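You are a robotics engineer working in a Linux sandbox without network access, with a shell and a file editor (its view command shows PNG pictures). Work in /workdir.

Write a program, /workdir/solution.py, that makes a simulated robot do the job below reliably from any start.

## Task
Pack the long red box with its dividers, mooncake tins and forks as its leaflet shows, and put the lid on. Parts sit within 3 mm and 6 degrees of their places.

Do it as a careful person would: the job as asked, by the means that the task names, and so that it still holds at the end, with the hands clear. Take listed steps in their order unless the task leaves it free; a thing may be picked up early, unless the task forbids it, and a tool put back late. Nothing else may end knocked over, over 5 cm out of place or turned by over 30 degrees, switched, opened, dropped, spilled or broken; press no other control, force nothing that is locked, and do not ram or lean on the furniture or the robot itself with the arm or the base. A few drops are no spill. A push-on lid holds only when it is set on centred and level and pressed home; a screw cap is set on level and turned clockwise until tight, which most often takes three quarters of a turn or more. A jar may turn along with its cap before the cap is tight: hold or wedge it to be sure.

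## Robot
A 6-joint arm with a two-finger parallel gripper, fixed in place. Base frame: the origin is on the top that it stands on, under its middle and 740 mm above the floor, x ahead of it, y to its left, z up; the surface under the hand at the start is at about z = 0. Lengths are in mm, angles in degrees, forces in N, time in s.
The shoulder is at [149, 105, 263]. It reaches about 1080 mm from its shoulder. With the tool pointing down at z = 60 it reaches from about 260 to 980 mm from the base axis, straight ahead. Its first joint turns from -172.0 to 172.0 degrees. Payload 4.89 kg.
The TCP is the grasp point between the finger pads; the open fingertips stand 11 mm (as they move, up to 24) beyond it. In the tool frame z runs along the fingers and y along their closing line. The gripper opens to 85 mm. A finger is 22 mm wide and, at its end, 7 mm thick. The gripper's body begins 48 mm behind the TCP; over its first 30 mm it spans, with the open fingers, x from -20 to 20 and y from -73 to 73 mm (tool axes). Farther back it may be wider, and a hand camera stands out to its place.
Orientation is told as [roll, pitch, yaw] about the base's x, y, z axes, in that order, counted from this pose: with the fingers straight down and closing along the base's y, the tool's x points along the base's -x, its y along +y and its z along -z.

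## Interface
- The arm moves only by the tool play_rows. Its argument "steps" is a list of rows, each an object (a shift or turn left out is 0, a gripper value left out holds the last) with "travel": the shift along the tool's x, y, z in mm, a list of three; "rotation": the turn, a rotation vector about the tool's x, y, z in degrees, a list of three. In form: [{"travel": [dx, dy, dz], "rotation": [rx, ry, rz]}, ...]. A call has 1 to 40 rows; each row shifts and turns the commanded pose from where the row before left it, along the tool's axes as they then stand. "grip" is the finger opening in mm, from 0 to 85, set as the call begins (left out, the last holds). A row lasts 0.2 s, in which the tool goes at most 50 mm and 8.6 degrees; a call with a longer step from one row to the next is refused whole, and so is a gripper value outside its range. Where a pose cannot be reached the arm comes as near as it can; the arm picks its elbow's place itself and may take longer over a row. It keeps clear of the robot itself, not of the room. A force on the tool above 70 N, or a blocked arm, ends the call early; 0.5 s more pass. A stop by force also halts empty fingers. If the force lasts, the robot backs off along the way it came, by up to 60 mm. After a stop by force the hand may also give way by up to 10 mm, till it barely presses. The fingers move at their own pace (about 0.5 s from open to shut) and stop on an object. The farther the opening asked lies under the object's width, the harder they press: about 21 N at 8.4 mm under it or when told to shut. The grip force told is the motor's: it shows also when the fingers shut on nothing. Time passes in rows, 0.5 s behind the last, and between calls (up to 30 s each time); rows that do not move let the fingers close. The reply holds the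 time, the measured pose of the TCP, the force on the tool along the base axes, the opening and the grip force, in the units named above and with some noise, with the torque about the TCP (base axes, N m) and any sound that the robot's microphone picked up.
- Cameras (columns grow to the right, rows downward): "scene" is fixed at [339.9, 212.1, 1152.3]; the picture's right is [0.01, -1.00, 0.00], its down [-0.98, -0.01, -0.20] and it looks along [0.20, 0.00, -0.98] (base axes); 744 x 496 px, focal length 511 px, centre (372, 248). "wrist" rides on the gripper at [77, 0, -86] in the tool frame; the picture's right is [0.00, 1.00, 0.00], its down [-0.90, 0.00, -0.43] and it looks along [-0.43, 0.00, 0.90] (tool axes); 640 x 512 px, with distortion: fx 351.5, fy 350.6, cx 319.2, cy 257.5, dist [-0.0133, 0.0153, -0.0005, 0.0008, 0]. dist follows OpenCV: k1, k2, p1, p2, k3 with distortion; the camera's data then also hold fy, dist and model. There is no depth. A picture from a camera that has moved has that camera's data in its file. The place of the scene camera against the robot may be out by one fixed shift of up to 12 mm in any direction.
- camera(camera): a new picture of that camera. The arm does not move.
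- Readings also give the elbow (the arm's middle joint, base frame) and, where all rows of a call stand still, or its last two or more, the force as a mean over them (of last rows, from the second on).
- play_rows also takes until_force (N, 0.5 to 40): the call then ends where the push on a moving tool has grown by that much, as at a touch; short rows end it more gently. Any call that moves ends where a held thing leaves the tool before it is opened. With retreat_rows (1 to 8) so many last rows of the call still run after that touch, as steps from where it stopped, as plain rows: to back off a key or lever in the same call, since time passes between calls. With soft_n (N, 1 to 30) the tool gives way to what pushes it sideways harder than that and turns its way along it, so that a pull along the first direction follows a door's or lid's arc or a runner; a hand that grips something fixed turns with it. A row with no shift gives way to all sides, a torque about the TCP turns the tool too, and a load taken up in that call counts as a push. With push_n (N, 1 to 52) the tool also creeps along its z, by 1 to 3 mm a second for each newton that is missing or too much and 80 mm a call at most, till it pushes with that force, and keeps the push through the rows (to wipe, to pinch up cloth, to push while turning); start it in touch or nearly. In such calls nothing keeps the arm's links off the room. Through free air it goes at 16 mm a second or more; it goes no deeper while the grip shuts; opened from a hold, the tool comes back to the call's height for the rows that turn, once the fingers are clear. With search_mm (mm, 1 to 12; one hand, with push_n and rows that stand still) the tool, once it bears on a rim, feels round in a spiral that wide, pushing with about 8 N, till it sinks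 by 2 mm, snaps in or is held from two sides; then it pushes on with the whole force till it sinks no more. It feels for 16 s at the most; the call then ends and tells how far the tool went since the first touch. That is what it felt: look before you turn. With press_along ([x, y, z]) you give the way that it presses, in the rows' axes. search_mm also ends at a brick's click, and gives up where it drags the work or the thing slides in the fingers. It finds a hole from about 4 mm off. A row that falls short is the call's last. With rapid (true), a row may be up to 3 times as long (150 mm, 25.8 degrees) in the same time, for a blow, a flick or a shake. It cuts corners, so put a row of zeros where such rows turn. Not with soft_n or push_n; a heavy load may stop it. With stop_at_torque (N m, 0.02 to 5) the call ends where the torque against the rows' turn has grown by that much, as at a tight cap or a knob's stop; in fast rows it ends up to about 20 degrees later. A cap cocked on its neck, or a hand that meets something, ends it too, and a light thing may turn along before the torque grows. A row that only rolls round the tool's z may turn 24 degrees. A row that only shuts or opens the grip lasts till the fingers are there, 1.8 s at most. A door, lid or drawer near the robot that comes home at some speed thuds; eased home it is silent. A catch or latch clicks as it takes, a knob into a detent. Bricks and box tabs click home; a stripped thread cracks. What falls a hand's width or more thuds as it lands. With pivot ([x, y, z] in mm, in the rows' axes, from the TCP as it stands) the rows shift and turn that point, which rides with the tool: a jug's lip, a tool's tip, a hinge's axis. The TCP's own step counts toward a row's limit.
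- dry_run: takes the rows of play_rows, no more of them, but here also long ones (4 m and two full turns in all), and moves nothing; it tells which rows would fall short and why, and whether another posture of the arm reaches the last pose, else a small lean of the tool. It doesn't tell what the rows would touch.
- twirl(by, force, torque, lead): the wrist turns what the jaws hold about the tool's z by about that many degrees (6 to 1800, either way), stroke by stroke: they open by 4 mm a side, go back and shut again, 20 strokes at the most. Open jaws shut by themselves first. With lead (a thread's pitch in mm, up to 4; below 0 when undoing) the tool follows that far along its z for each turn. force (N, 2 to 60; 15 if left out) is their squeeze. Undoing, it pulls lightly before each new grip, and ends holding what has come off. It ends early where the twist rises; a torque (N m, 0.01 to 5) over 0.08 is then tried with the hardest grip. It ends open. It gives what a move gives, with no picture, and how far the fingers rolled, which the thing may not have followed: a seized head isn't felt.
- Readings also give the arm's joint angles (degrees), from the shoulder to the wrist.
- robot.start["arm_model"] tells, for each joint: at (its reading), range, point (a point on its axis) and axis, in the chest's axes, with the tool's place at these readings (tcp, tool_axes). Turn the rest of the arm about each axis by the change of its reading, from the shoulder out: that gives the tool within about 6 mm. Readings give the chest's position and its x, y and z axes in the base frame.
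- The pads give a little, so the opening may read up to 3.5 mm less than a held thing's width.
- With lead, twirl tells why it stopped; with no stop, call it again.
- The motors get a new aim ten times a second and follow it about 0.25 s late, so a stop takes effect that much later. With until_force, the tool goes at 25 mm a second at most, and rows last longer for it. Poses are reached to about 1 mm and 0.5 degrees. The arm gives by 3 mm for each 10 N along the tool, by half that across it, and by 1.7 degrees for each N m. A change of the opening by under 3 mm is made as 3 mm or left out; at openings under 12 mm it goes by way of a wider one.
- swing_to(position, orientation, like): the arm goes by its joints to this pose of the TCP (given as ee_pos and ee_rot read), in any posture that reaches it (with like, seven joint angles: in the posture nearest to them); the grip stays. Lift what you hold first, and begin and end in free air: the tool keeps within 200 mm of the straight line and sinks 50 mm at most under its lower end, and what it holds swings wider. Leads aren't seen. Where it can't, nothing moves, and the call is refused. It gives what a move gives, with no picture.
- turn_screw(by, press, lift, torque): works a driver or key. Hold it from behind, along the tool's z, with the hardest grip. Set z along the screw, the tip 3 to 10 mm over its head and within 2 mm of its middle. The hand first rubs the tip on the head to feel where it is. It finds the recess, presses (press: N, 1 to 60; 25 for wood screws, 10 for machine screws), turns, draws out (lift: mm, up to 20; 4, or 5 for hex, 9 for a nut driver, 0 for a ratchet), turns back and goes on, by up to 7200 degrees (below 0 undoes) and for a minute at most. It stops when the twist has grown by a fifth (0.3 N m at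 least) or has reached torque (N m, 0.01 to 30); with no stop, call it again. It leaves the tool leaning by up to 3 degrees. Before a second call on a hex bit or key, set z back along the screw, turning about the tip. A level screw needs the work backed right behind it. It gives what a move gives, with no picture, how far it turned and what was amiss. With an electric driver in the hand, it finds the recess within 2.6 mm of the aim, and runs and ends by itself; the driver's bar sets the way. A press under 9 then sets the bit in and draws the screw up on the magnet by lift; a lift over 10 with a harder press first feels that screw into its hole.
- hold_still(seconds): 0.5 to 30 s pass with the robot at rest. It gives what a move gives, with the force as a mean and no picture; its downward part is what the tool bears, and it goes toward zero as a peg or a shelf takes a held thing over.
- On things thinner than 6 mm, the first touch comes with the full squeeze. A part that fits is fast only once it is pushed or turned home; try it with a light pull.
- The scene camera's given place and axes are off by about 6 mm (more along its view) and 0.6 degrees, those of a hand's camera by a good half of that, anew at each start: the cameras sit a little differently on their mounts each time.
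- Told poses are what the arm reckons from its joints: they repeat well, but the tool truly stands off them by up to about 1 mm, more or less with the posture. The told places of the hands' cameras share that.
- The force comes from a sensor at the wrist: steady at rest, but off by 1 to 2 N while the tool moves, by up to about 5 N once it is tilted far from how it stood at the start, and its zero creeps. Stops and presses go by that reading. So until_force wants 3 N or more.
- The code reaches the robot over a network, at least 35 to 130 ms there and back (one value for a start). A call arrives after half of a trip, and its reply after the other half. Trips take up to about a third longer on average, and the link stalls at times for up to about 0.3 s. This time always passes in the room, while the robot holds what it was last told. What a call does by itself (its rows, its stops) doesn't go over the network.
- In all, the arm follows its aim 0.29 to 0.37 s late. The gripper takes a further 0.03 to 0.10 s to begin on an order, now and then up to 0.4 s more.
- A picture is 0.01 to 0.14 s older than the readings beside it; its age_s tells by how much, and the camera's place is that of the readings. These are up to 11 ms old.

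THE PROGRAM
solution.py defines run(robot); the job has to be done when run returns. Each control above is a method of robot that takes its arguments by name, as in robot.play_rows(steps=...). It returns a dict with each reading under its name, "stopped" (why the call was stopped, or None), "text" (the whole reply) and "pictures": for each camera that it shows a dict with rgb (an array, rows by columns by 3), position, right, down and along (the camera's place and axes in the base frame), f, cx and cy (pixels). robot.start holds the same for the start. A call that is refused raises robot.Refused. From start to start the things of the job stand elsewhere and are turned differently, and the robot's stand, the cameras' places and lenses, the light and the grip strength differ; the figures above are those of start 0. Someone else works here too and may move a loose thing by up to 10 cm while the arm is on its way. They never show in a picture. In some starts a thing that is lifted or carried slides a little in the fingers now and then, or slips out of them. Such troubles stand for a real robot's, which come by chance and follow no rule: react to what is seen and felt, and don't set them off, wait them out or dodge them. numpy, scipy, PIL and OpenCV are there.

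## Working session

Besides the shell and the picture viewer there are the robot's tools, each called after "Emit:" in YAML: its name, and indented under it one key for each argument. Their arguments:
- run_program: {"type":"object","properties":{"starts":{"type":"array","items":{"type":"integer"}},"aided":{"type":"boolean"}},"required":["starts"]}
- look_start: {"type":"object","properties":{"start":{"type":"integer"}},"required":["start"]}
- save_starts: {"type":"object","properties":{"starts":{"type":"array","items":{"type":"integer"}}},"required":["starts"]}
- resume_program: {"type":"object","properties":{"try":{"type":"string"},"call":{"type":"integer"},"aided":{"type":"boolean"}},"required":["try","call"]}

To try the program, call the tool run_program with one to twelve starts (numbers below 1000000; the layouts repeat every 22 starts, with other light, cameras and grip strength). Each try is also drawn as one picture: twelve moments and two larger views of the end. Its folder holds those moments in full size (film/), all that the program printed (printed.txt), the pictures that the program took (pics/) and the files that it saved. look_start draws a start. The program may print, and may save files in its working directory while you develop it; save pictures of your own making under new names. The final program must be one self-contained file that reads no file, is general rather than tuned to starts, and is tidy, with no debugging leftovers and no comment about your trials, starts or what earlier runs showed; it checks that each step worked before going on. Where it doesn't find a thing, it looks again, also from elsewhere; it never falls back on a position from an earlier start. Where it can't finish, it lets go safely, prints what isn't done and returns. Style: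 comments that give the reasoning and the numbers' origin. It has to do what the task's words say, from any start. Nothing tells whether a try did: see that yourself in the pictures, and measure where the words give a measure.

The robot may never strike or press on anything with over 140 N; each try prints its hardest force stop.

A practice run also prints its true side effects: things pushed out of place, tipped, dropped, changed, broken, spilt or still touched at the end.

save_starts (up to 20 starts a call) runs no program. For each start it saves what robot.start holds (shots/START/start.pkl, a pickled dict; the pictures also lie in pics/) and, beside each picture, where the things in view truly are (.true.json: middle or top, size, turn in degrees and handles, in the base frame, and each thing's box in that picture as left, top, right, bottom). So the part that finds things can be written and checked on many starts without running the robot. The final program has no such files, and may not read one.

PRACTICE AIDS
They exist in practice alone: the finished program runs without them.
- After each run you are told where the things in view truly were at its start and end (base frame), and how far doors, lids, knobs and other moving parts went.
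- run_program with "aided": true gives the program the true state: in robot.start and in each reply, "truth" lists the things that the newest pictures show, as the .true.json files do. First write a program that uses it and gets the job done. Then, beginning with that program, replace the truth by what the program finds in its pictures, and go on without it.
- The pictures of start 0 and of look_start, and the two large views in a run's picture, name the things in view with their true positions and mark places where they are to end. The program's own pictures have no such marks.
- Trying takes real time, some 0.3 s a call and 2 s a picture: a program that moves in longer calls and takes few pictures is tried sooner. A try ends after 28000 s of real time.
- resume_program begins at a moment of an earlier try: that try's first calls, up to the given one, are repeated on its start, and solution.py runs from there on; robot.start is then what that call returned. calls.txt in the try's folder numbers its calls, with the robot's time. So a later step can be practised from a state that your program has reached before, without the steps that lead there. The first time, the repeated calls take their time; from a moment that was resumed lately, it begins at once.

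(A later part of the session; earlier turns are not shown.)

View /tmp/m0.png

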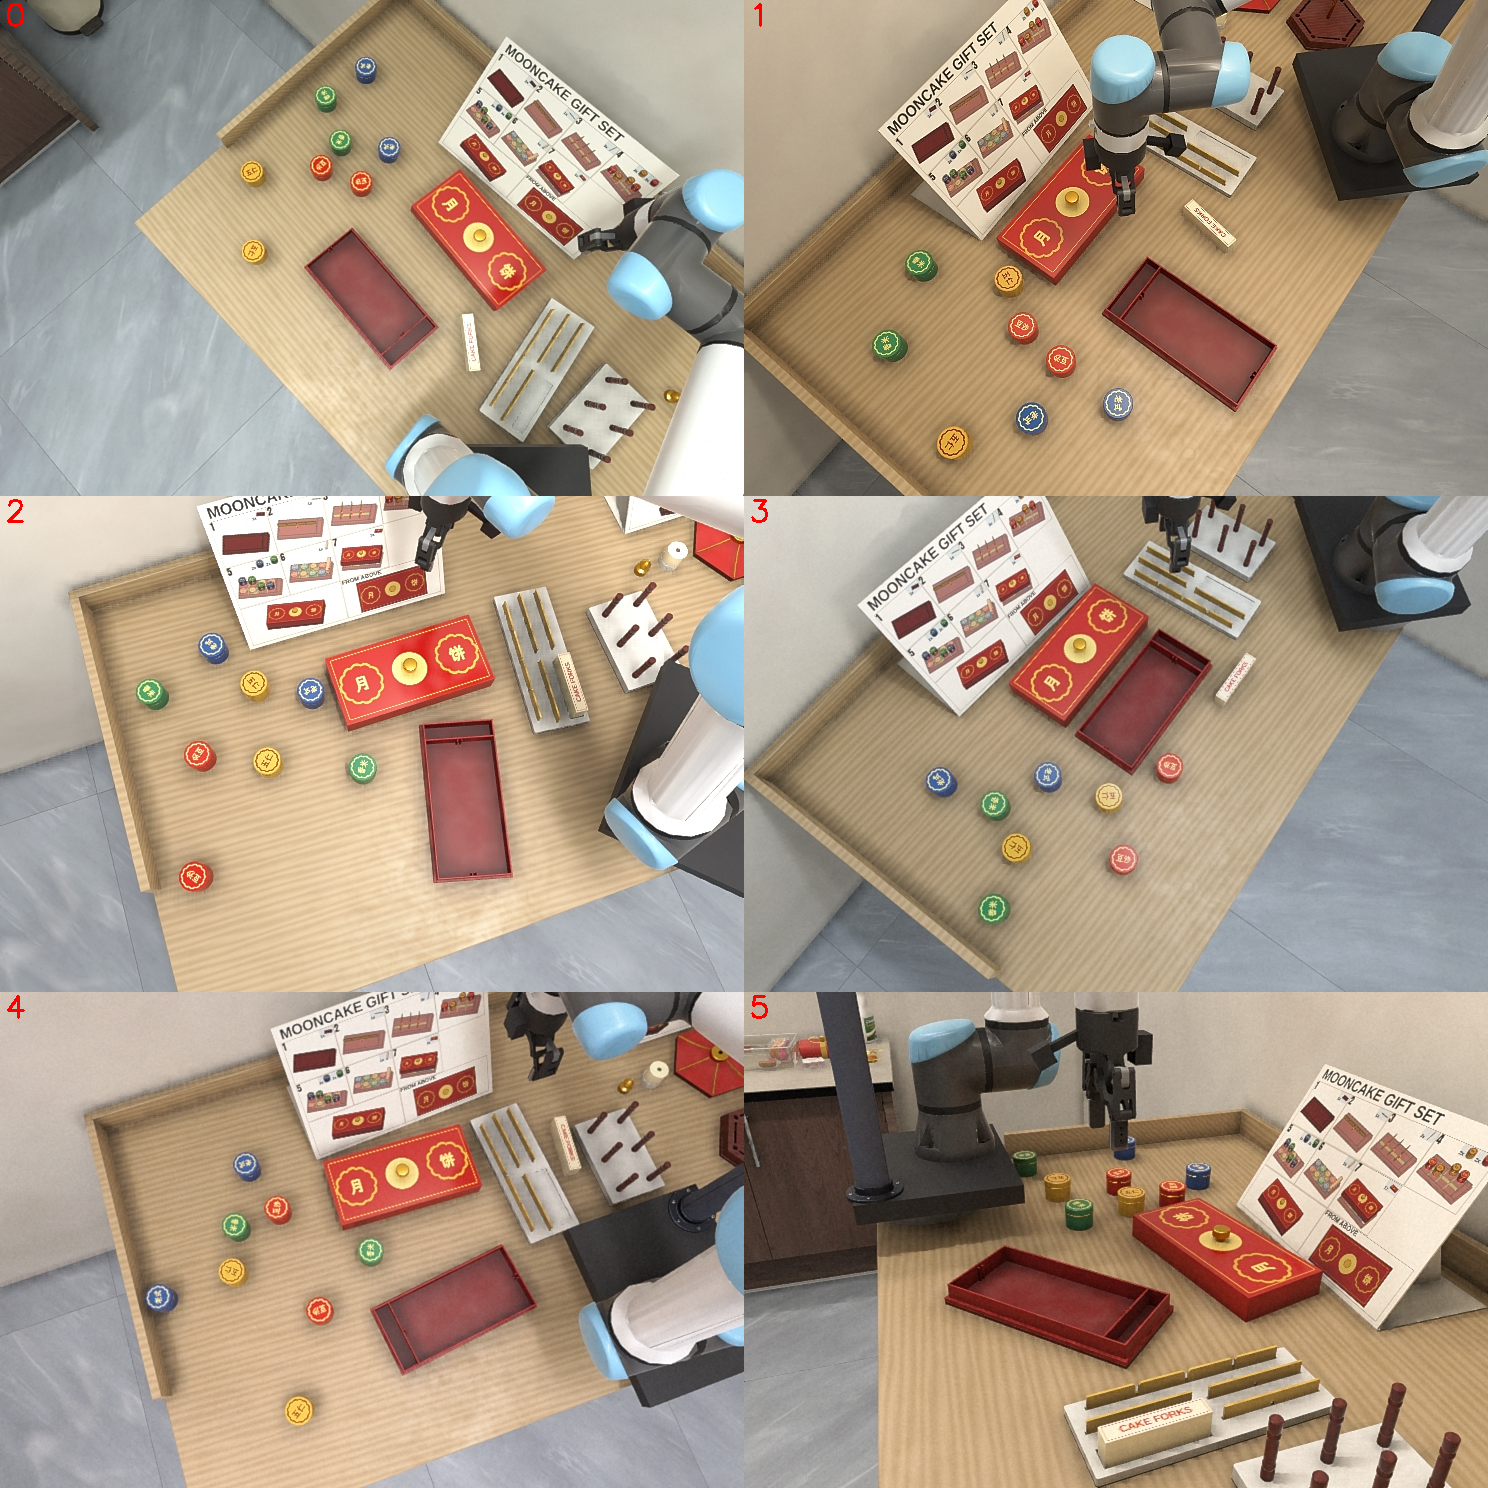

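View /tmp/m1.png

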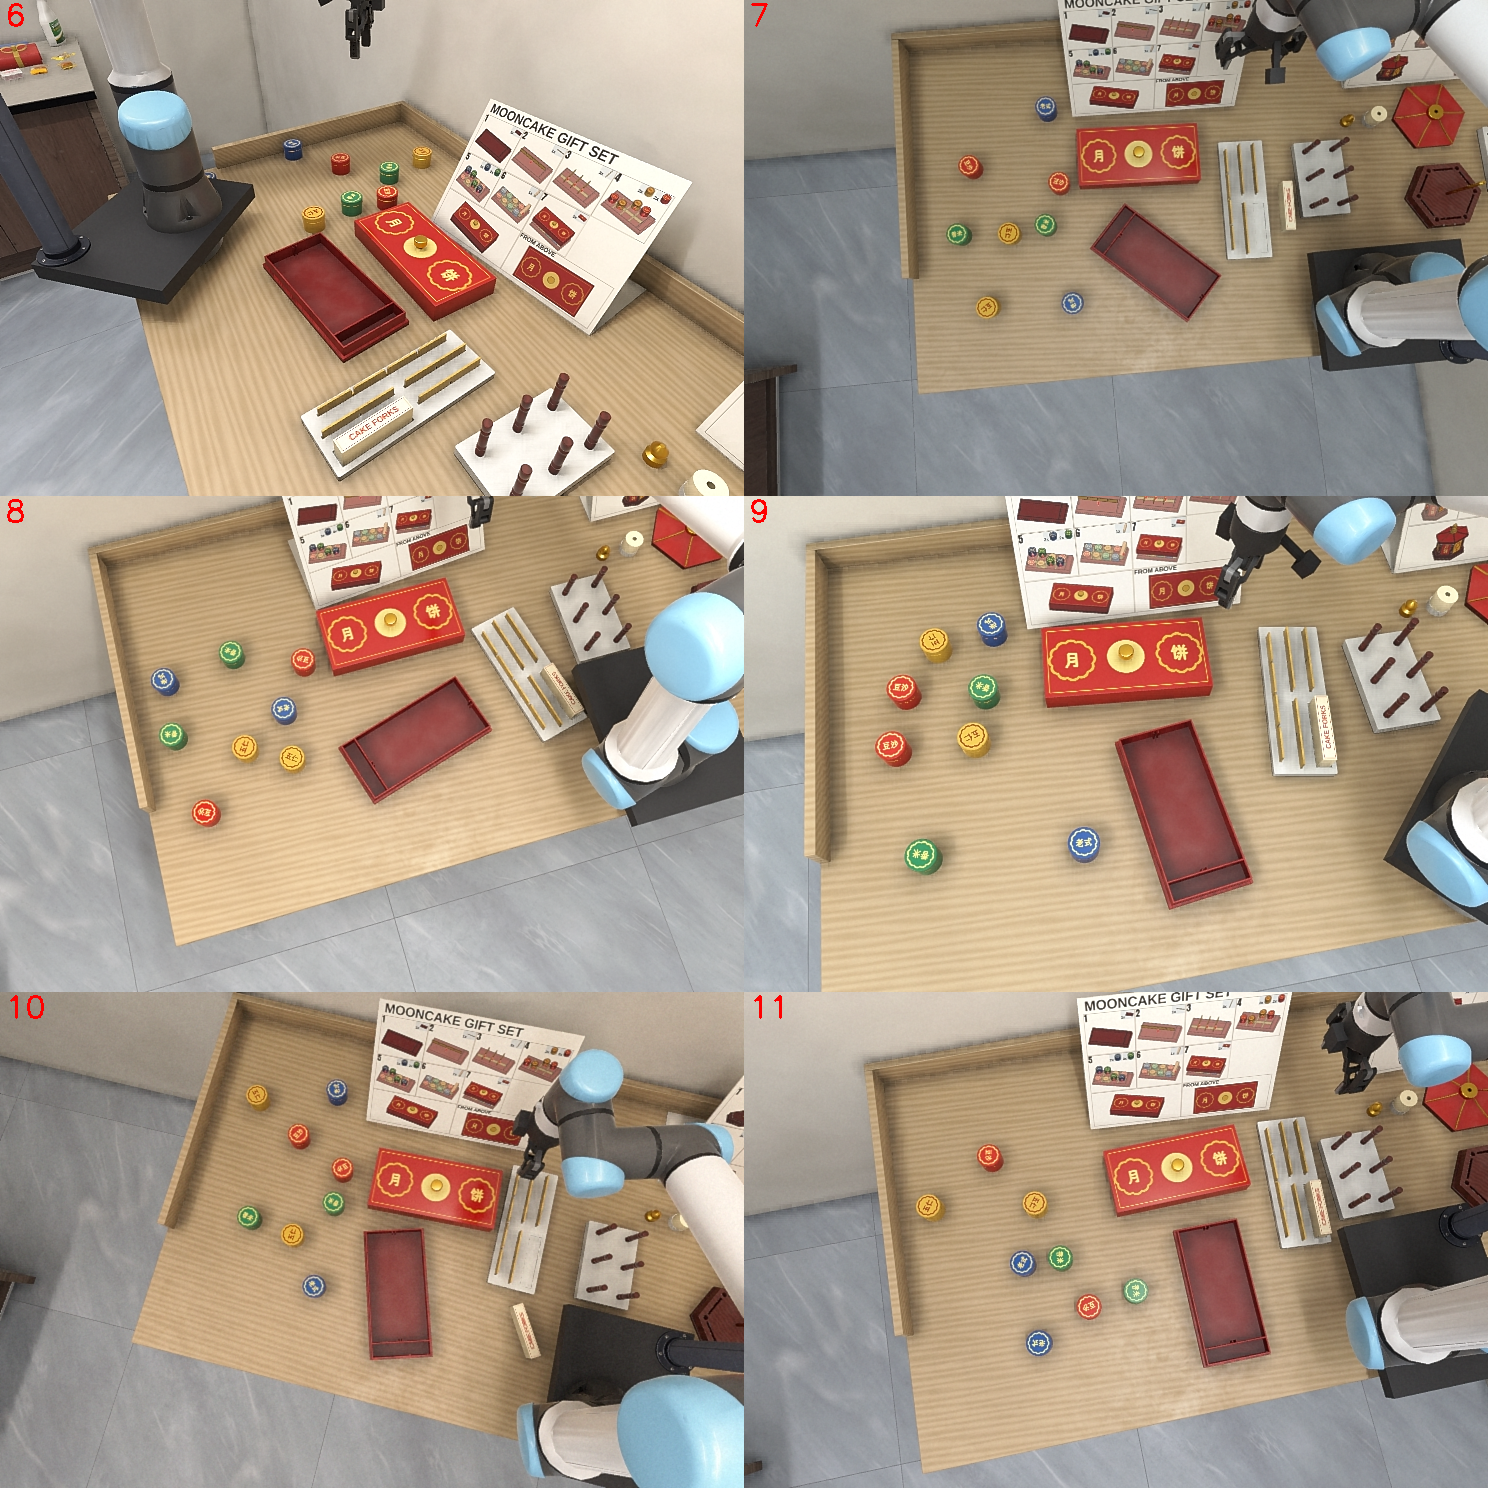

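View /tmp/m2.png

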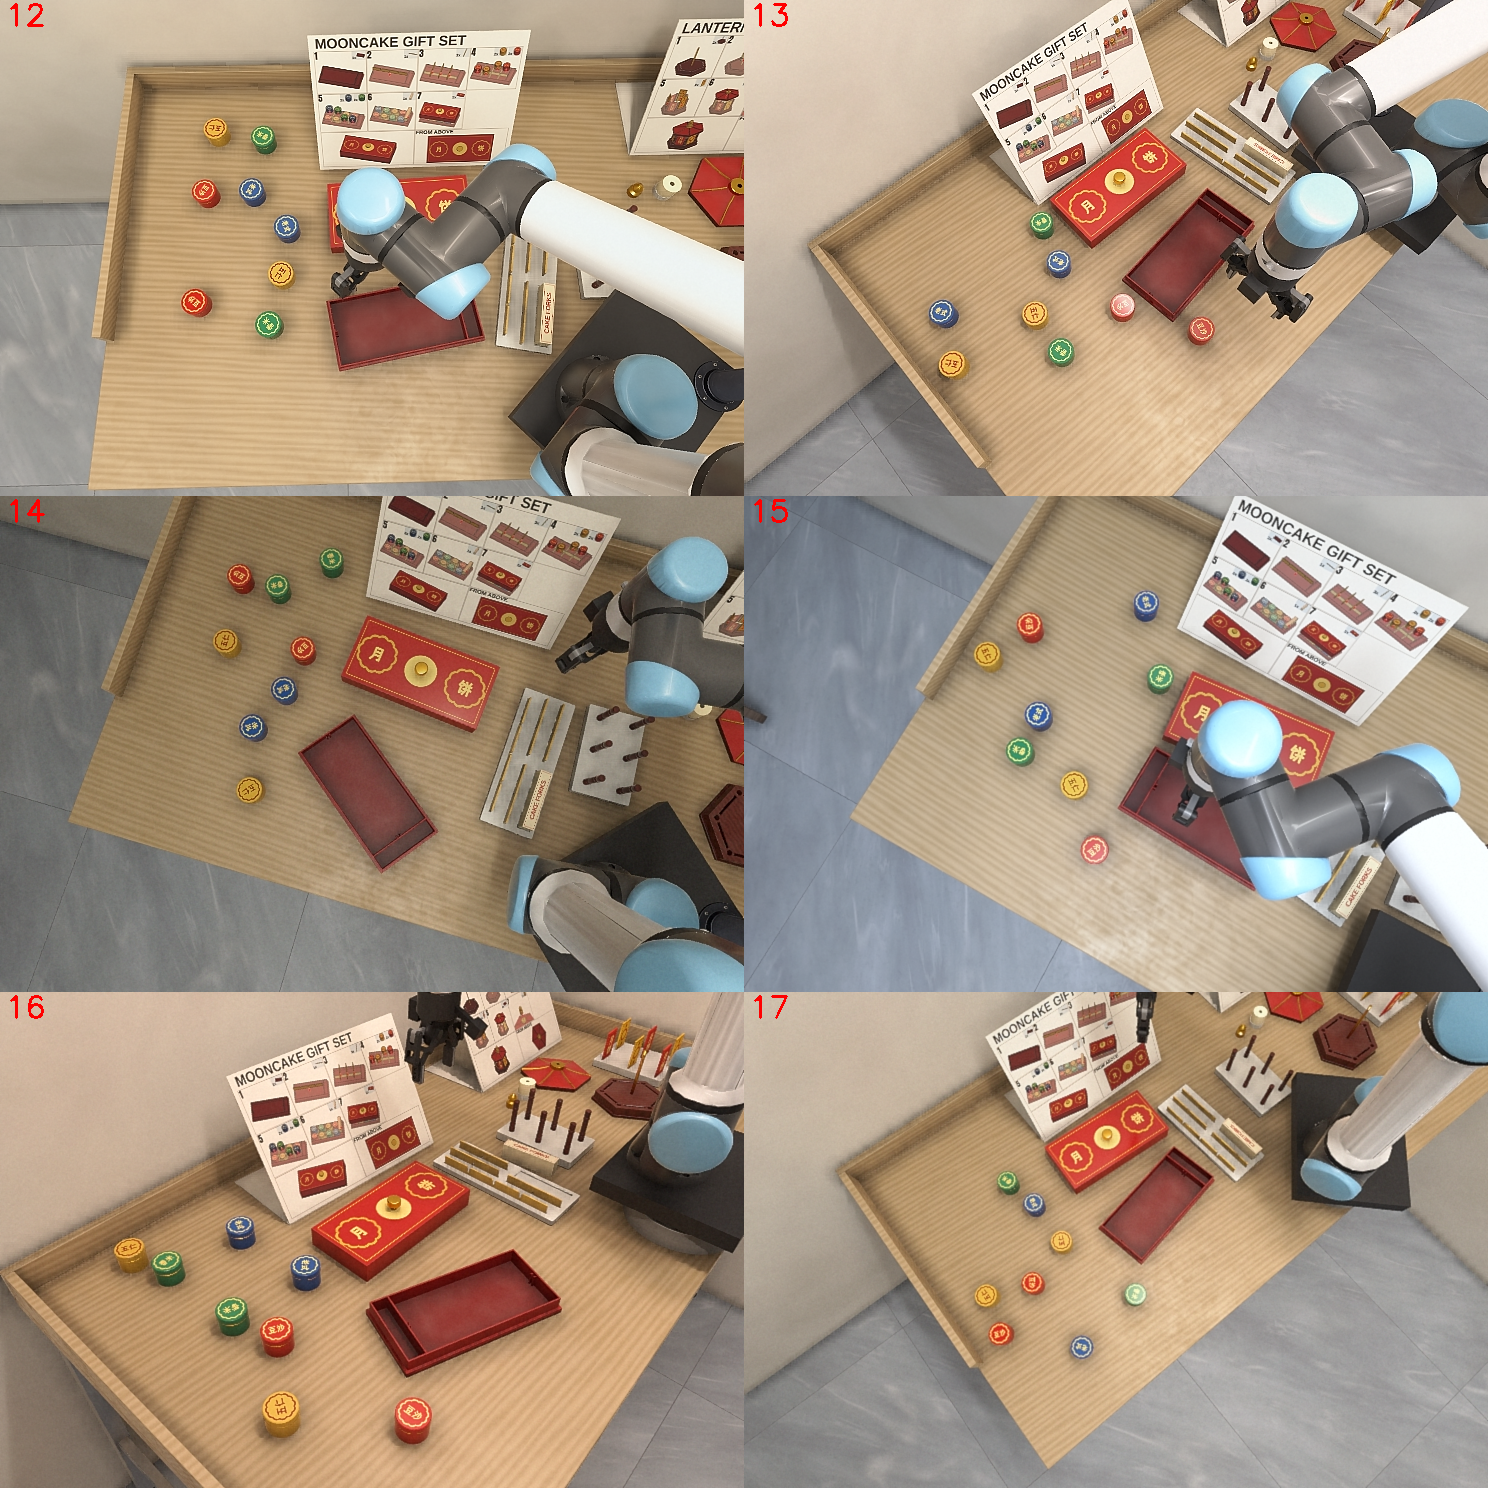

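View /tmp/m3.png

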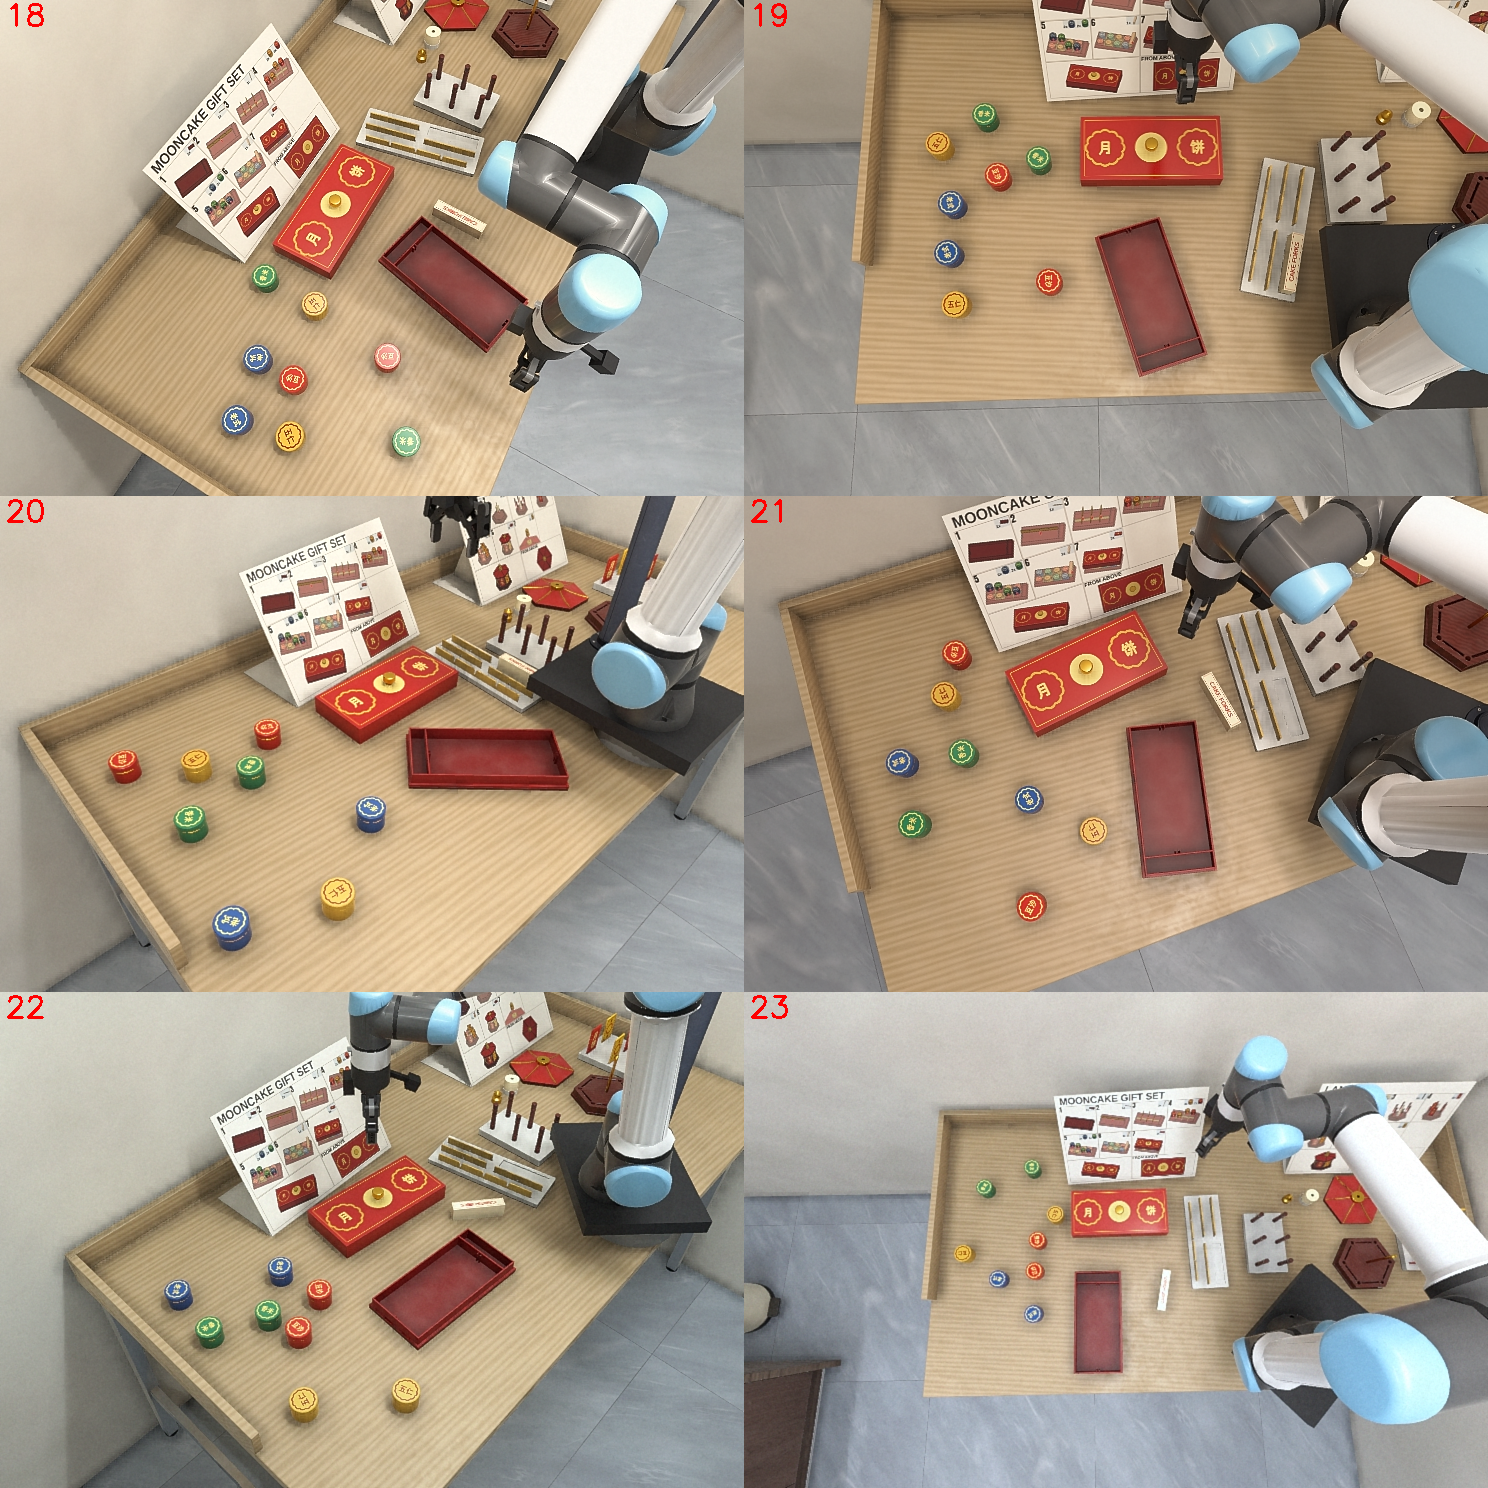

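```bash
cd /workdir; python3 -c "
import pickle,json,numpy as np
for i in range(24):
    d=pickle.load(open(f'shots/{i}/start.pkl','rb'))
    t=json.load(open(f'shots/{i}/pics/000_scene.true.json'))['things']
    s=d['pictures']['scene'];w=d['pictures']['wrist']
    print(i,d['ee_pos'],d['ee_rot'],d['joint angles'],d['chest position'],'cam',s['position'],s['f'],s['rgb'].shape,'dist' in s,w['f'],w['rgb'].shape)
    print('    ',[(x['name'].split()[-1][:4],x['centre'],x['yaw']) for x in t if 'tin' not in x['name']])
    r=[np.hypot(*x['centre'][:2]) for x in t if 'tin' in x['name']]
    print('    tins r',np.round(sorted(r)), set(tuple(x['size']) for x in t))
" | sed 's/\.0//g'
```

```text
0 [509.4, -205.2, 298] [0, 0.1, 0.1] [-40.3, 1.7, 0, 110.4, 112.1, 90, -40.3] [0, -0, 263] cam [ 339.9  212.1 1152.3] 510.6 (496, 744, 3) False 351.5 (512, 640, 3)
     [('box', [455, 213, 17], -139), ('divi', [324, -121, 18], -36), ('divi', [243, -106, 18], -36), ('divi', [365, -193, 18], -36), ('divi', [345, -222, 18], -36), ('cart', [355, -6, 19], -84), ('lid', [588, -30, 32], -142), ('leaf', [758, -169, 133], -133)]
    tins r [ 732.  756.  822.  826.  870.  889.  989. 1038.] {(420, 193, 265), (24, 122, 38), (128, 3, 26), (254, 3, 26), (302, 145, 64), (302, 145, 34), (51, 51, 42)}
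1 [587.6, 136.5, 248.6] [0, 0, 0] [0.3, 11.5, 0, 107.3, 118.8, 90, 0.3] [-0.2, -0, 263] cam [ 657.6  611.  1054.2] 572 (496, 744, 3) False 351.5 (512, 640, 3)
     [('box', [483, 330, 17], -45), ('divi', [441, -54, 18], -43), ('divi', [362, -28, 18], -43), ('divi', [472, -131, 18], -43), ('divi', [448, -156, 18], -43), ('cart', [403, 126, 19], -146), ('lid', [669, 43, 32], -134), ('leaf', [792, -135, 133], -132)]
    tins r [ 777.  809.  831.  839.  907.  986. 1036. 1073.] {(420, 193, 265), (24, 122, 38), (128, 3, 26), (254, 3, 26), (302, 145, 64), (302, 145, 34), (51, 51, 42)}
2 [612.2, -161.6, 242] [0.1, -0.1, -0.1] [-29.8, 15.8, 0, 102.9, 118.7, 89.9, -29.7] [-0, 0.1, 263.1] cam [ 451.6  409.8 1119.9] 596.3 (496, 744, 3) False 351.5 (512, 640, 3)
     [('box', [383, 166, 17], -60), ('divi', [392, -138, 18], -52), ('divi', [318, -101, 18], -52), ('divi', [411, -218, 18], -52), ('divi', [384, -240, 18], -52), ('cart', [287, -125, 28], -142), ('lid', [583, -15, 32], -136), ('leaf', [810, -141, 133], -136)]
    tins r [ 613.  744.  793.  855.  918.  924.  962. 1045.] {(420, 193, 265), (24, 122, 38), (128, 3, 26), (254, 3, 26), (302, 145, 64), (302, 145, 34), (51, 51, 42)}
3 [506.8, 17.7, 267.8] [0, 0, 0.1] [-15.2, -3.1, 0, 120, 116.9, 90, -15.3] [-0.1, 0.1, 263] cam [ 710.2  648.6 1069.4] 554.8 (496, 744, 3) False 351.5 (512, 640, 3)
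     [('box', [570, 191, 17], -135), ('divi', [445, -33, 18], -43), ('divi', [366, -8, 18], -43), ('divi', [476, -110, 18], -43), ('divi', [452, -136, 18], -43), ('cart', [377, 182, 19], 135), ('lid', [689, 67, 32], -135), ('hold', [416, -64, 7], -133)]
    tins r [ 655.  785.  846.  857.  973.  981. 1046. 1078.] {(24, 122, 38), (128, 3, 26), (254, 3, 26), (112, 300, 13), (302, 145, 64), (302, 145, 34), (51, 51, 42)}
4 [160.2, -506.1, 266.9] [0, 0, 0] [-93.9, 6.5, 0, 110.2, 116.7, 90, -93.8] [0.1, -0, 262.9] cam [ 595.6  -73.  1111. ] 549.6 (496, 744, 3) False 351.5 (512, 640, 3)
     [('box', [396, -155, 17], 7), ('divi', [190, -375, 18], -87), ('divi', [152, -302, 18], -87), ('divi', [158, -452, 18], -87), ('divi', [123, -453, 18], -87), ('cart', [45, -398, 19], -9), ('lid', [398, -449, 32], 177), ('hold', [148, -377, 7], -177)]
    tins r [ 603.  690.  746.  811.  871.  885.  908. 1009.] {(24, 122, 38), (128, 3, 26), (254, 3, 26), (112, 300, 13), (302, 145, 64), (302, 145, 34), (51, 51, 42)}
5 [226.4, -441.3, 262.9] [-0.1, -0.2, -0.1] [-85.9, 0.7, 0, 117.2, 118, 89.8, -85.8] [-0, -0, 263.2] cam [  -20.8 -1173.6   516.5] 627.7 (496, 744, 3) False 351.5 (512, 640, 3)
     [('box', [150, -442, 17], -47), ('divi', [255, -659, 18], 3), ('divi', [182, -698, 18], 3), ('divi', [331, -690, 18], 3), ('divi', [333, -725, 18], 3), ('cart', [184, -738, 28], -87), ('lid', [431, -397, 32], 102), ('hold', [257, -701, 7], -87)]
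    tins r [222. 252. 318. 376. 399. 457. 476. 542.] {(24, 122, 38), (128, 3, 26), (254, 3, 26), (112, 300, 13), (302, 145, 64), (302, 145, 34), (51, 51, 42)}
6 [323, 416.9, 322.7] [0, 0.1, 0.1] [42, 0.3, 0, 108, 108.2, 90, 41.9] [-0, 0.1, 263] cam [ 649.5 -683.3  665.6] 475.5 (496, 744, 3) False 351.5 (512, 640, 3)
     [('box', [392, -59, 17], -39), ('divi', [542, -222, 18], 49), ('divi', [520, -302, 18], 49), ('divi', [618, -188, 18], 49), ('divi', [644, -211, 18], 49), ('cart', [550, -328, 28], -41), ('lid', [541, 79, 32], -45)]
    tins r [219. 317. 415. 453. 477. 503. 556. 676.] {(24, 122, 38), (128, 3, 26), (254, 3, 26), (302, 145, 64), (302, 145, 34), (51, 51, 42)}
7 [500.2, 306.2, 343.6] [-0.1, 0, 0.1] [20.4, 5.5, 0, 99.3, 104.8, 90.1, 20.3] [0, -0.2, 263.1] cam [ 100.9  591.9 1130.4] 457.1 (496, 744, 3) False 351.5 (512, 640, 3)
     [('box', [167, 483, 17], 48), ('divi', [307, 285, 18], -2), ('divi', [230, 253, 18], -2), ('divi', [380, 247, 18], -2), ('divi', [379, 212, 18], -2), ('cart', [275, 143, 19], -93), ('lid', [436, 502, 32], -92), ('leaf', [653, 447, 133], -91)]
    tins r [ 700.  798.  802.  878.  904.  926.  999. 1024.] {(420, 193, 265), (24, 122, 38), (128, 3, 26), (254, 3, 26), (302, 145, 64), (302, 145, 34), (51, 51, 42)}
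8 [327.6, -500.9, 337.8] [0, 0, 0] [-75.5, 9.9, 0, 95.1, 105.1, 90, -75.5] [0.1, -0, 263.1] cam [ 708.2  172.5 1423. ] 681.4 (496, 744, 3) False 351.5 (512, 640, 3)
     [('box', [504, -178, 17], 16), ('divi', [261, -245, 18], -77), ('divi', [210, -180, 18], -77), ('divi', [244, -326, 18], -77), ('divi', [210, -334, 18], -77), ('cart', [171, -189, 28], -167), ('lid', [484, -440, 32], -180), ('leaf', [432, -649, 133], -174)]
    tins r [ 794.  803.  821.  895.  961.  978. 1051. 1089.] {(420, 193, 265), (24, 122, 38), (128, 3, 26), (254, 3, 26), (302, 145, 64), (302, 145, 34), (51, 51, 42)}
9 [565, -65.8, 241] [0, 0, -0.1] [-22.7, 7.5, 0, 113.5, 120.9, 90, -22.6] [0.1, -0.1, 263.1] cam [ 388.8  536.7 1022.7] 620.9 (496, 744, 3) False 351.5 (512, 640, 3)
     [('box', [458, 225, 17], 142), ('divi', [434, -52, 18], -55), ('divi', [362, -11, 18], -55), ('divi', [448, -134, 18], -55), ('divi', [420, -154, 18], -55), ('cart', [329, -34, 28], -145), ('lid', [695, 49, 32], -140), ('hold', [399, -77, 7], -145)]
    tins r [ 669.  886.  902.  929.  949. 1018. 1027. 1039.] {(24, 122, 38), (128, 3, 26), (254, 3, 26), (112, 300, 13), (302, 145, 64), (302, 145, 34), (51, 51, 42)}
10 [336.9, -473, 245.9] [0, 0, 0] [-73.8, 12.1, 0, 107, 119.1, 90, -73.8] [-0, -0, 263.1] cam [ 552.1  -84.5 1138. ] 476.8 (496, 744, 3) False 351.5 (512, 640, 3)
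     [('box', [513, -159, 17], 107), ('divi', [295, -382, 18], -91), ('divi', [262, -306, 18], -91), ('divi', [259, -456, 18], -91), ('divi', [224, -456, 18], -91), ('cart', [210, -143, 19], -150), ('lid', [482, -421, 32], -178), ('hold', [253, -381, 7], 179)]
    tins r [ 714.  781.  816.  822.  929.  960.  984. 1106.] {(24, 122, 38), (128, 3, 26), (254, 3, 26), (112, 300, 13), (302, 145, 64), (302, 145, 34), (51, 51, 42)}
11 [165.7, -484.8, 273.3] [0, 0, 0] [-93.4, 3.4, 0, 112.6, 116, 90, -93.4] [0.2, 0.1, 263.3] cam [ 661.6  -79.1 1136.6] 524 (496, 744, 3) False 351.5 (512, 640, 3)
     [('box', [409, -143, 17], 90), ('divi', [230, -356, 18], -94), ('divi', [200, -279, 18], -94), ('divi', [189, -429, 18], -94), ('divi', [155, -426, 18], -94), ('cart', [160, -276, 28], 176), ('lid', [446, -426, 32], -179), ('post', [80, -410, 53], -180)]
    tins r [ 617.  713.  785.  816.  862.  869. 1003. 1090.] {(24, 122, 38), (128, 3, 26), (254, 3, 26), (302, 145, 64), (14, 14, 90), (302, 145, 34), (51, 51, 42)}
12 [493.9, 137.3, 267.8] [0.1, 0, 0] [0.4, -1.9, 0, 118.9, 117, 89.9, 0.4] [0.1, 0.1, 263] cam [ 327.9  306.6 1104.2] 533.6 (496, 744, 3) False 351.5 (512, 640, 3)
     [('box', [413, 120, 17], -125), ('divi', [319, -102, 18], -56), ('divi', [248, -60, 18], -56), ('divi', [333, -184, 18], -56), ('divi', [304, -203, 18], -56), ('cart', [215, -82, 28], -146), ('lid', [578, -41, 32], -132), ('hold', [284, -126, 7], -146)]
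    tins r [ 682.  700.  743.  840.  855.  920.  939. 1015.] {(24, 122, 38), (128, 3, 26), (254, 3, 26), (112, 300, 13), (302, 145, 64), (302, 145, 34), (51, 51, 42)}
13 [569.5, -41.2, 299.4] [0, -0.1, 0] [-19.9, 3.9, 0, 107.9, 111.9, 89.9, -19.8] [-0.1, -0, 263.2] cam [ 916.3   15.3 1078.6] 513.3 (496, 744, 3) False 351.5 (512, 640, 3)
     [('box', [476, -220, 17], -175), ('divi', [250, -327, 18], -84), ('divi', [207, -256, 18], -84), ('divi', [223, -406, 18], -84), ('divi', [188, -409, 18], -84), ('cart', [167, -261, 28], -174), ('lid', [478, -451, 32], 179)]
    tins r [ 601.  717.  816.  840.  873.  893. 1077. 1081.] {(24, 122, 38), (128, 3, 26), (254, 3, 26), (302, 145, 64), (302, 145, 34), (51, 51, 42)}
14 [453.6, -154.6, 264.9] [0, -0.1, 0.1] [-40, -6.6, 0, 123.6, 117.2, 90, -40] [-0.1, 0.1, 263.1] cam [ 381.8  308.2 1097.8] 522.2 (496, 744, 3) False 351.5 (512, 640, 3)
     [('box', [450, 269, 17], -174), ('divi', [373, -30, 18], -50), ('divi', [298, 6, 18], -50), ('divi', [394, -110, 18], -50), ('divi', [367, -132, 18], -50), ('cart', [267, -20, 28], -140), ('lid', [614, 49, 32], -142), ('post', [347, -233, 53], -135)]
    tins r [ 740.  787.  796.  816.  933.  951.  957. 1032.] {(24, 122, 38), (128, 3, 26), (254, 3, 26), (302, 145, 64), (14, 14, 90), (302, 145, 34), (51, 51, 42)}
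15 [532.7, -233.5, 278.4] [0, 0, 0] [-41, 7.3, 0, 107.5, 114.8, 90, -41] [-0, -0, 263.1] cam [ 566.4  -62.9 1075.4] 546.1 (496, 744, 3) False 351.5 (512, 640, 3)
     [('box', [478, -229, 17], -3), ('divi', [216, -249, 18], -98), ('divi', [160, -392, 18], -98), ('cart', [176, -243, 28], 172), ('lid', [473, -411, 32], -177), ('hold', [198, -322, 7], 172)]
    tins r [ 636.  743.  806.  869.  892.  962. 1050. 1057.] {(24, 122, 38), (128, 3, 26), (112, 300, 13), (302, 145, 64), (302, 145, 34), (51, 51, 42)}
16 [453.8, 253.8, 267.4] [0, 0, -0.1] [16.2, 0, 0, 117.1, 117.1, 90, 16.3] [-0.1, 0, 263.1] cam [-144.3 1102.2  792.3] 608.7 (496, 744, 3) False 351.5 (512, 640, 3)
     [('box', [179, 498, 17], 68), ('divi', [329, 181, 18], -1), ('divi', [253, 147, 18], -1), ('divi', [403, 144, 18], -1), ('divi', [403, 109, 18], -1), ('cart', [322, 48, 19], 95), ('lid', [418, 401, 32], -92), ('leaf', [643, 323, 133], -95)]
    tins r [ 734.  759.  836.  872.  881.  896.  998. 1067.] {(420, 193, 265), (24, 122, 38), (128, 3, 26), (254, 3, 26), (302, 145, 64), (302, 145, 34), (51, 51, 42)}
17 [557.2, -133, 318.6] [0, 0, 0.1] [-30.1, 3.5, 0, 105.3, 108.8, 90, -30.1] [-0.1, -0.1, 263.1] cam [ 544.2  550.6 1049. ] 426.4 (496, 744, 3) False 351.5 (512, 640, 3)
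     [('box', [475, 154, 17], -125), ('divi', [377, -40, 18], -41), ('divi', [298, -17, 18], -41), ('divi', [411, -116, 18], -41), ('divi', [388, -142, 18], -41), ('cart', [272, -47, 28], -131), ('lid', [625, -5, 32], -138), ('leaf', [717, -207, 133], -135)]
    tins r [648. 761. 813. 820. 857. 878. 970. 970.] {(420, 193, 265), (24, 122, 38), (128, 3, 26), (254, 3, 26), (302, 145, 64), (302, 145, 34), (51, 51, 42)}
18 [-22.6, 551.2, 246.4] [0, 0, -0.1] [84.6, 13.2, 0, 105.5, 118.7, 90, 84.7] [0.1, -0.1, 263.2] cam [  93.   828.7 1048.6] 504.6 (496, 744, 3) False 351.5 (512, 640, 3)
     [('box', [140, 404, 17], -14), ('divi', [359, 145, 18], 10), ('divi', [291, 98, 18], 10), ('divi', [439, 124, 18], 10), ('divi', [445, 90, 18], 10), ('cart', [189, 264, 19], -93), ('lid', [447, 375, 32], -90)]
    tins r [649. 702. 748. 773. 816. 853. 884. 943.] {(24, 122, 38), (128, 3, 26), (254, 3, 26), (302, 145, 64), (302, 145, 34), (51, 51, 42)}
19 [444.3, -436.2, 297.3] [0, 0, 0] [-62, 13.4, 0, 97.1, 110.5, 90, -61.9] [-0.1, 0, 262.9] cam [ 560.3   35.4 1100.4] 532.8 (496, 744, 3) False 351.5 (512, 640, 3)
     [('box', [492, -103, 17], 106), ('divi', [254, -249, 18], -104), ('divi', [238, -168, 18], -104), ('divi', [201, -313, 18], -104), ('divi', [167, -304, 18], -104), ('cart', [200, -158, 28], 166), ('lid', [479, -415, 32], 179), ('leaf', [499, -652, 133], -178)]
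    tins r [ 709.  823.  885.  890.  926.  952.  976. 1032.] {(420, 193, 265), (24, 122, 38), (128, 3, 26), (254, 3, 26), (302, 145, 64), (302, 145, 34), (51, 51, 42)}
20 [204, -412.2, 333.1] [0, 0, 0] [-88.6, -8.3, 0, 114.4, 106.1, 90, -88.7] [-0, 0.1, 263] cam [1052.8  289.9  787. ] 573.3 (496, 744, 3) False 351.5 (512, 640, 3)
     [('box', [333, -168, 17], -42), ('divi', [132, -363, 18], -91), ('divi', [99, -288, 18], -91), ('divi', [96, -438, 18], -91), ('divi', [61, -437, 18], -91), ('cart', [59, -287, 28], 179), ('lid', [332, -444, 32], -179), ('hold', [90, -362, 7], 179)]
    tins r [ 635.  762.  792.  821.  917.  924.  933. 1057.] {(24, 122, 38), (128, 3, 26), (254, 3, 26), (112, 300, 13), (302, 145, 64), (302, 145, 34), (51, 51, 42)}
21 [489.7, -62.5, 295.5] [0, 0.1, -0.1] [-26.3, -6.7, 0, 118.8, 112, 90, -26.2] [-0.1, 0, 262.9] cam [ 439.4  366.4 1072.7] 539.6 (496, 744, 3) False 351.5 (512, 640, 3)
     [('box', [399, 188, 17], 121), ('divi', [360, -99, 18], -51), ('divi', [286, -62, 18], -51), ('divi', [379, -179, 18], -51), ('divi', [352, -201, 18], -51), ('cart', [387, -33, 19], 52), ('lid', [661, 27, 32], -128), ('hold', [327, -125, 7], -141)]
    tins r [597. 719. 738. 858. 920. 929. 942. 977.] {(24, 122, 38), (128, 3, 26), (254, 3, 26), (112, 300, 13), (302, 145, 64), (302, 145, 34), (51, 51, 42)}
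22 [603.9, 8.2, 286.3] [0, 0, 0] [-13.4, 9.1, 0, 104.1, 113.2, 90, -13.4] [0.2, 0, 263.1] cam [ 645.9 1096.9 1141.5] 681.4 (496, 744, 3) False 351.5 (512, 640, 3)
     [('box', [456, 212, 17], -139), ('divi', [324, -121, 18], -36), ('divi', [243, -106, 18], -36), ('divi', [365, -193, 18], -36), ('divi', [345, -222, 18], -36), ('cart', [355, -7, 19], -84), ('lid', [588, -30, 32], -142), ('leaf', [758, -169, 133], -133)]
    tins r [ 731.  756.  822.  826.  870.  889.  990. 1038.] {(420, 193, 265), (24, 122, 38), (128, 3, 26), (254, 3, 26), (302, 145, 64), (302, 145, 34), (51, 51, 42)}
23 [568.4, -180.4, 325.7] [0, 0, 0.1] [-33.9, 6.6, 0, 100.9, 107.4, 90, -34] [-0, 0.1, 263.1] cam [ 447.2  287.3 1111.9] 356.1 (496, 744, 3) False 351.5 (512, 640, 3)
     [('box', [483, 330, 17], -45), ('divi', [441, -54, 18], -43), ('divi', [362, -28, 18], -43), ('divi', [472, -131, 18], -43), ('divi', [448, -156, 18], -43), ('cart', [403, 126, 19], -146), ('lid', [669, 43, 32], -134), ('leaf', [792, -135, 133], -132)]
    tins r [ 777.  809.  831.  839.  907.  986. 1036. 1073.] {(420, 193, 265), (24, 122, 38), (128, 3, 26), (254, 3, 26), (302, 145, 64), (302, 145, 34), (51, 51, 42)}
```

Emit:
look_start:
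  start: 5

```text
time_s: 0.0
ee_pos: [226.4, -441.3, 262.9]
ee_rot: [-0.1, -0.2, -0.1]
wrist_force: [0.0, 0.0, 0.0]
torque: [0.0, 0.0, 0.0]
opening: 85.3
grip_force: 0.0
joint angles: [-85.9, 0.7, 0.0, 117.2, 118.0, 89.8, -85.8]
elbow: [66.9, -5.0, 688.1]
chest position: [-0.0, -0.0, 263.2]
chest axes: [[1.0, 0.0, 0.0], [0.0, 1.0, 0.0], [0.0, 0.0, 1.0]]
pictures: runs/003_start5/pics/000_scene.png, runs/003_start5/pics/000_wrist.png
```

View /workdir/runs/003_start5/pics/000_scene.png

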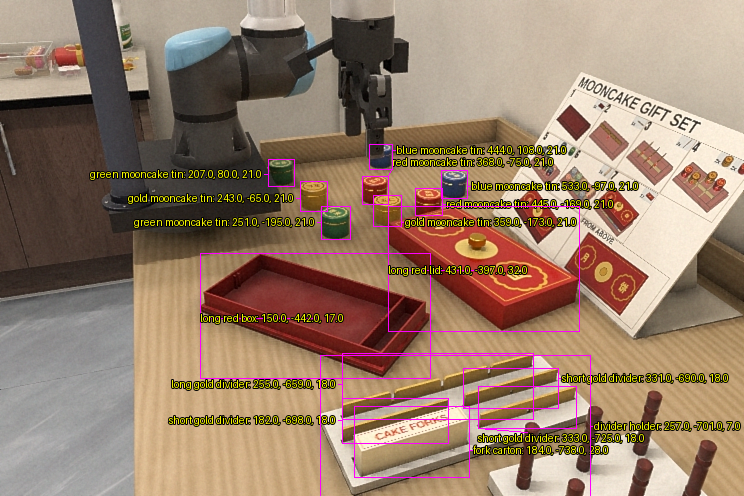

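```bash
mkdir -p /workdir/dev; cd /workdir/dev; cat > base0.py <<'EOF'
import numpy as np, cv2, pickle
from scipy.spatial.transform import Rotation as Rot, Slerp
DOWN=np.diag([-1.,1.,-1.])
def R_of(rpy): return Rot.from_euler('xyz',rpy,degrees=True).as_matrix()@DOWN
def Rz(a): return Rot.from_euler('z',a,degrees=True).as_matrix()
def Ry(a): return Rot.from_euler('y',a,degrees=True).as_matrix()
def Rx(a): return Rot.from_euler('x',a,degrees=True).as_matrix()
class Arm:
    def __init__(s,robot):
        s.r=robot; s.last=robot.start; s.p=np.array(s.last['ee_pos'],float); s.R=R_of(s.last['ee_rot'])
        w=robot.start['pictures']['wrist']
        s.cp=s.R.T@(w['position']-s.p); s.cR=s.R.T@np.column_stack([w['right'],w['down'],w['along']])
        s.n=0
    def rows(s,p,R,step=45,ang=8):
        p=np.array(p,float); rv=Rot.from_matrix(s.R.T@R).as_rotvec()
        n=max(1,int(np.ceil(max(np.linalg.norm(p-s.p)/step,np.degrees(np.linalg.norm(rv))/ang))))
        out=[];Rk=s.R
        for k in range(n):
            out.append(dict(travel=(Rk.T@(p-s.p)/n).tolist(),rotation=np.degrees(rv/n).tolist()))
            Rk=Rk@Rot.from_rotvec(rv/n).as_matrix()
        return out
    def go(s,p,R=None,step=45,ang=8,**kw):
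        R=s.R if R is None else R
        rows=s.rows(p,R,step,ang)
        for i in range(0,len(rows),40):
            s.last=s.r.play_rows(steps=rows[i:i+40],**kw)
        s.p=np.array(p,float); s.R=R
        print('go',np.round(p,1),s.last['text'].replace('\n',' | '),list(s.last.get('pictures',{})))
        if s.last['stopped'] or np.linalg.norm(s.p-s.last['ee_pos'])>5:
            s.p=np.array(s.last['ee_pos'],float); s.R=R_of(s.last['ee_rot'])
        return s.last
    def shot(s,name,cam='wrist'):
        r=s.r.camera(camera=cam)
        pickle.dump(r,open(name+'.pkl','wb'))
        cv2.imwrite(name+'.png',r['pictures'][cam]['rgb'][:,:,::-1])
        return r
    def cam_pose(s,pos,along,down):
        along=np.array(along,float);along/=np.linalg.norm(along)
        down=np.array(down,float);down-=along*(down@along);down/=np.linalg.norm(down)
        C=np.column_stack([np.cross(down,along),down,along]); R=C@s.cR.T
        R=Rot.from_matrix(R).as_matrix()
        return np.array(pos)-R@s.cp,R
EOF
cat > ex1.py <<'EOF'
def run(robot):
    a=Arm(robot); T={}
    for t in robot.start['truth'] if isinstance(robot.start['truth'],list) else robot.start['truth']['things']: T.setdefault(t['name'],[]).append(t)
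    print(T)
    L=T['gift set leaflet'][0]; c=np.array(L['centre']); M=Rz(L['yaw'])
    lean=np.radians(30)
    up=M@np.array([0,np.sin(lean),np.cos(lean)]); n=M@np.array([0,-np.cos(lean),np.sin(lean)]); ex=M[:,0]
    c=c+M@np.array([0,-15,0])
    a.go([480,-100,350])
    k=0
    for (u,v,d) in [(0,0,300),(-140,60,150),(0,60,150),(140,60,140),(140,0,150),(0,-10,140),(-140,-10,140),(-100,-70,170),(100,-70,170)]:
        al=-n*np.cos(0.2)-up*np.sin(0.2)
        tgt=c+ex*u+up*v
        p,R=a.cam_pose(tgt-al*d+up*10,al,up)
        a.go(p,R); a.shot(f'leaf{k}');k+=1
    a.go([480,-100,350],R_of([0,0,0]))
    B=T['long red box'][0]; c=np.array(B['centre']); M=Rz(B['yaw'])
    k=0
    for yaw,off,z in [(0,0,200),(0,-60,60),(0,120,60),(90,0,200),(90,-125,60),(90,125,60),(180,-120,60),(180,60,60)]:
        p=c+M@[off,0,0];p[2]=z
        a.go(p,R_of([0,0,B['yaw']+yaw+90*0+ (0)])) if False else None
        y=(B['yaw']+yaw+180)%360-180
        a.go(p,R_of([0,0,y])); a.shot(f'box{k}');k+=1
    a.go([450,0,250],R_of([0,0,0]))
    D=T['long gold divider'][0]; c=np.array(D['centre']); M=Rz(D['yaw'])
    k=0
    for yaw,off,z in [(0,(30,-30),180),(-90,(0,-30),130),(-90,(-70,-20),70),(-90,(70,-20),70)]:
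        p=c+M@[off[0],off[1],0];p[2]=z
        a.go(p,R_of([0,0,D['yaw']+yaw])); a.shot(f'div{k}');k+=1
    a.go([450,0,250],R_of([0,0,0]))
    a.shot('scene','scene')
EOF
cat base0.py ex1.py > ../solution.py
```

```text
(no output)
```

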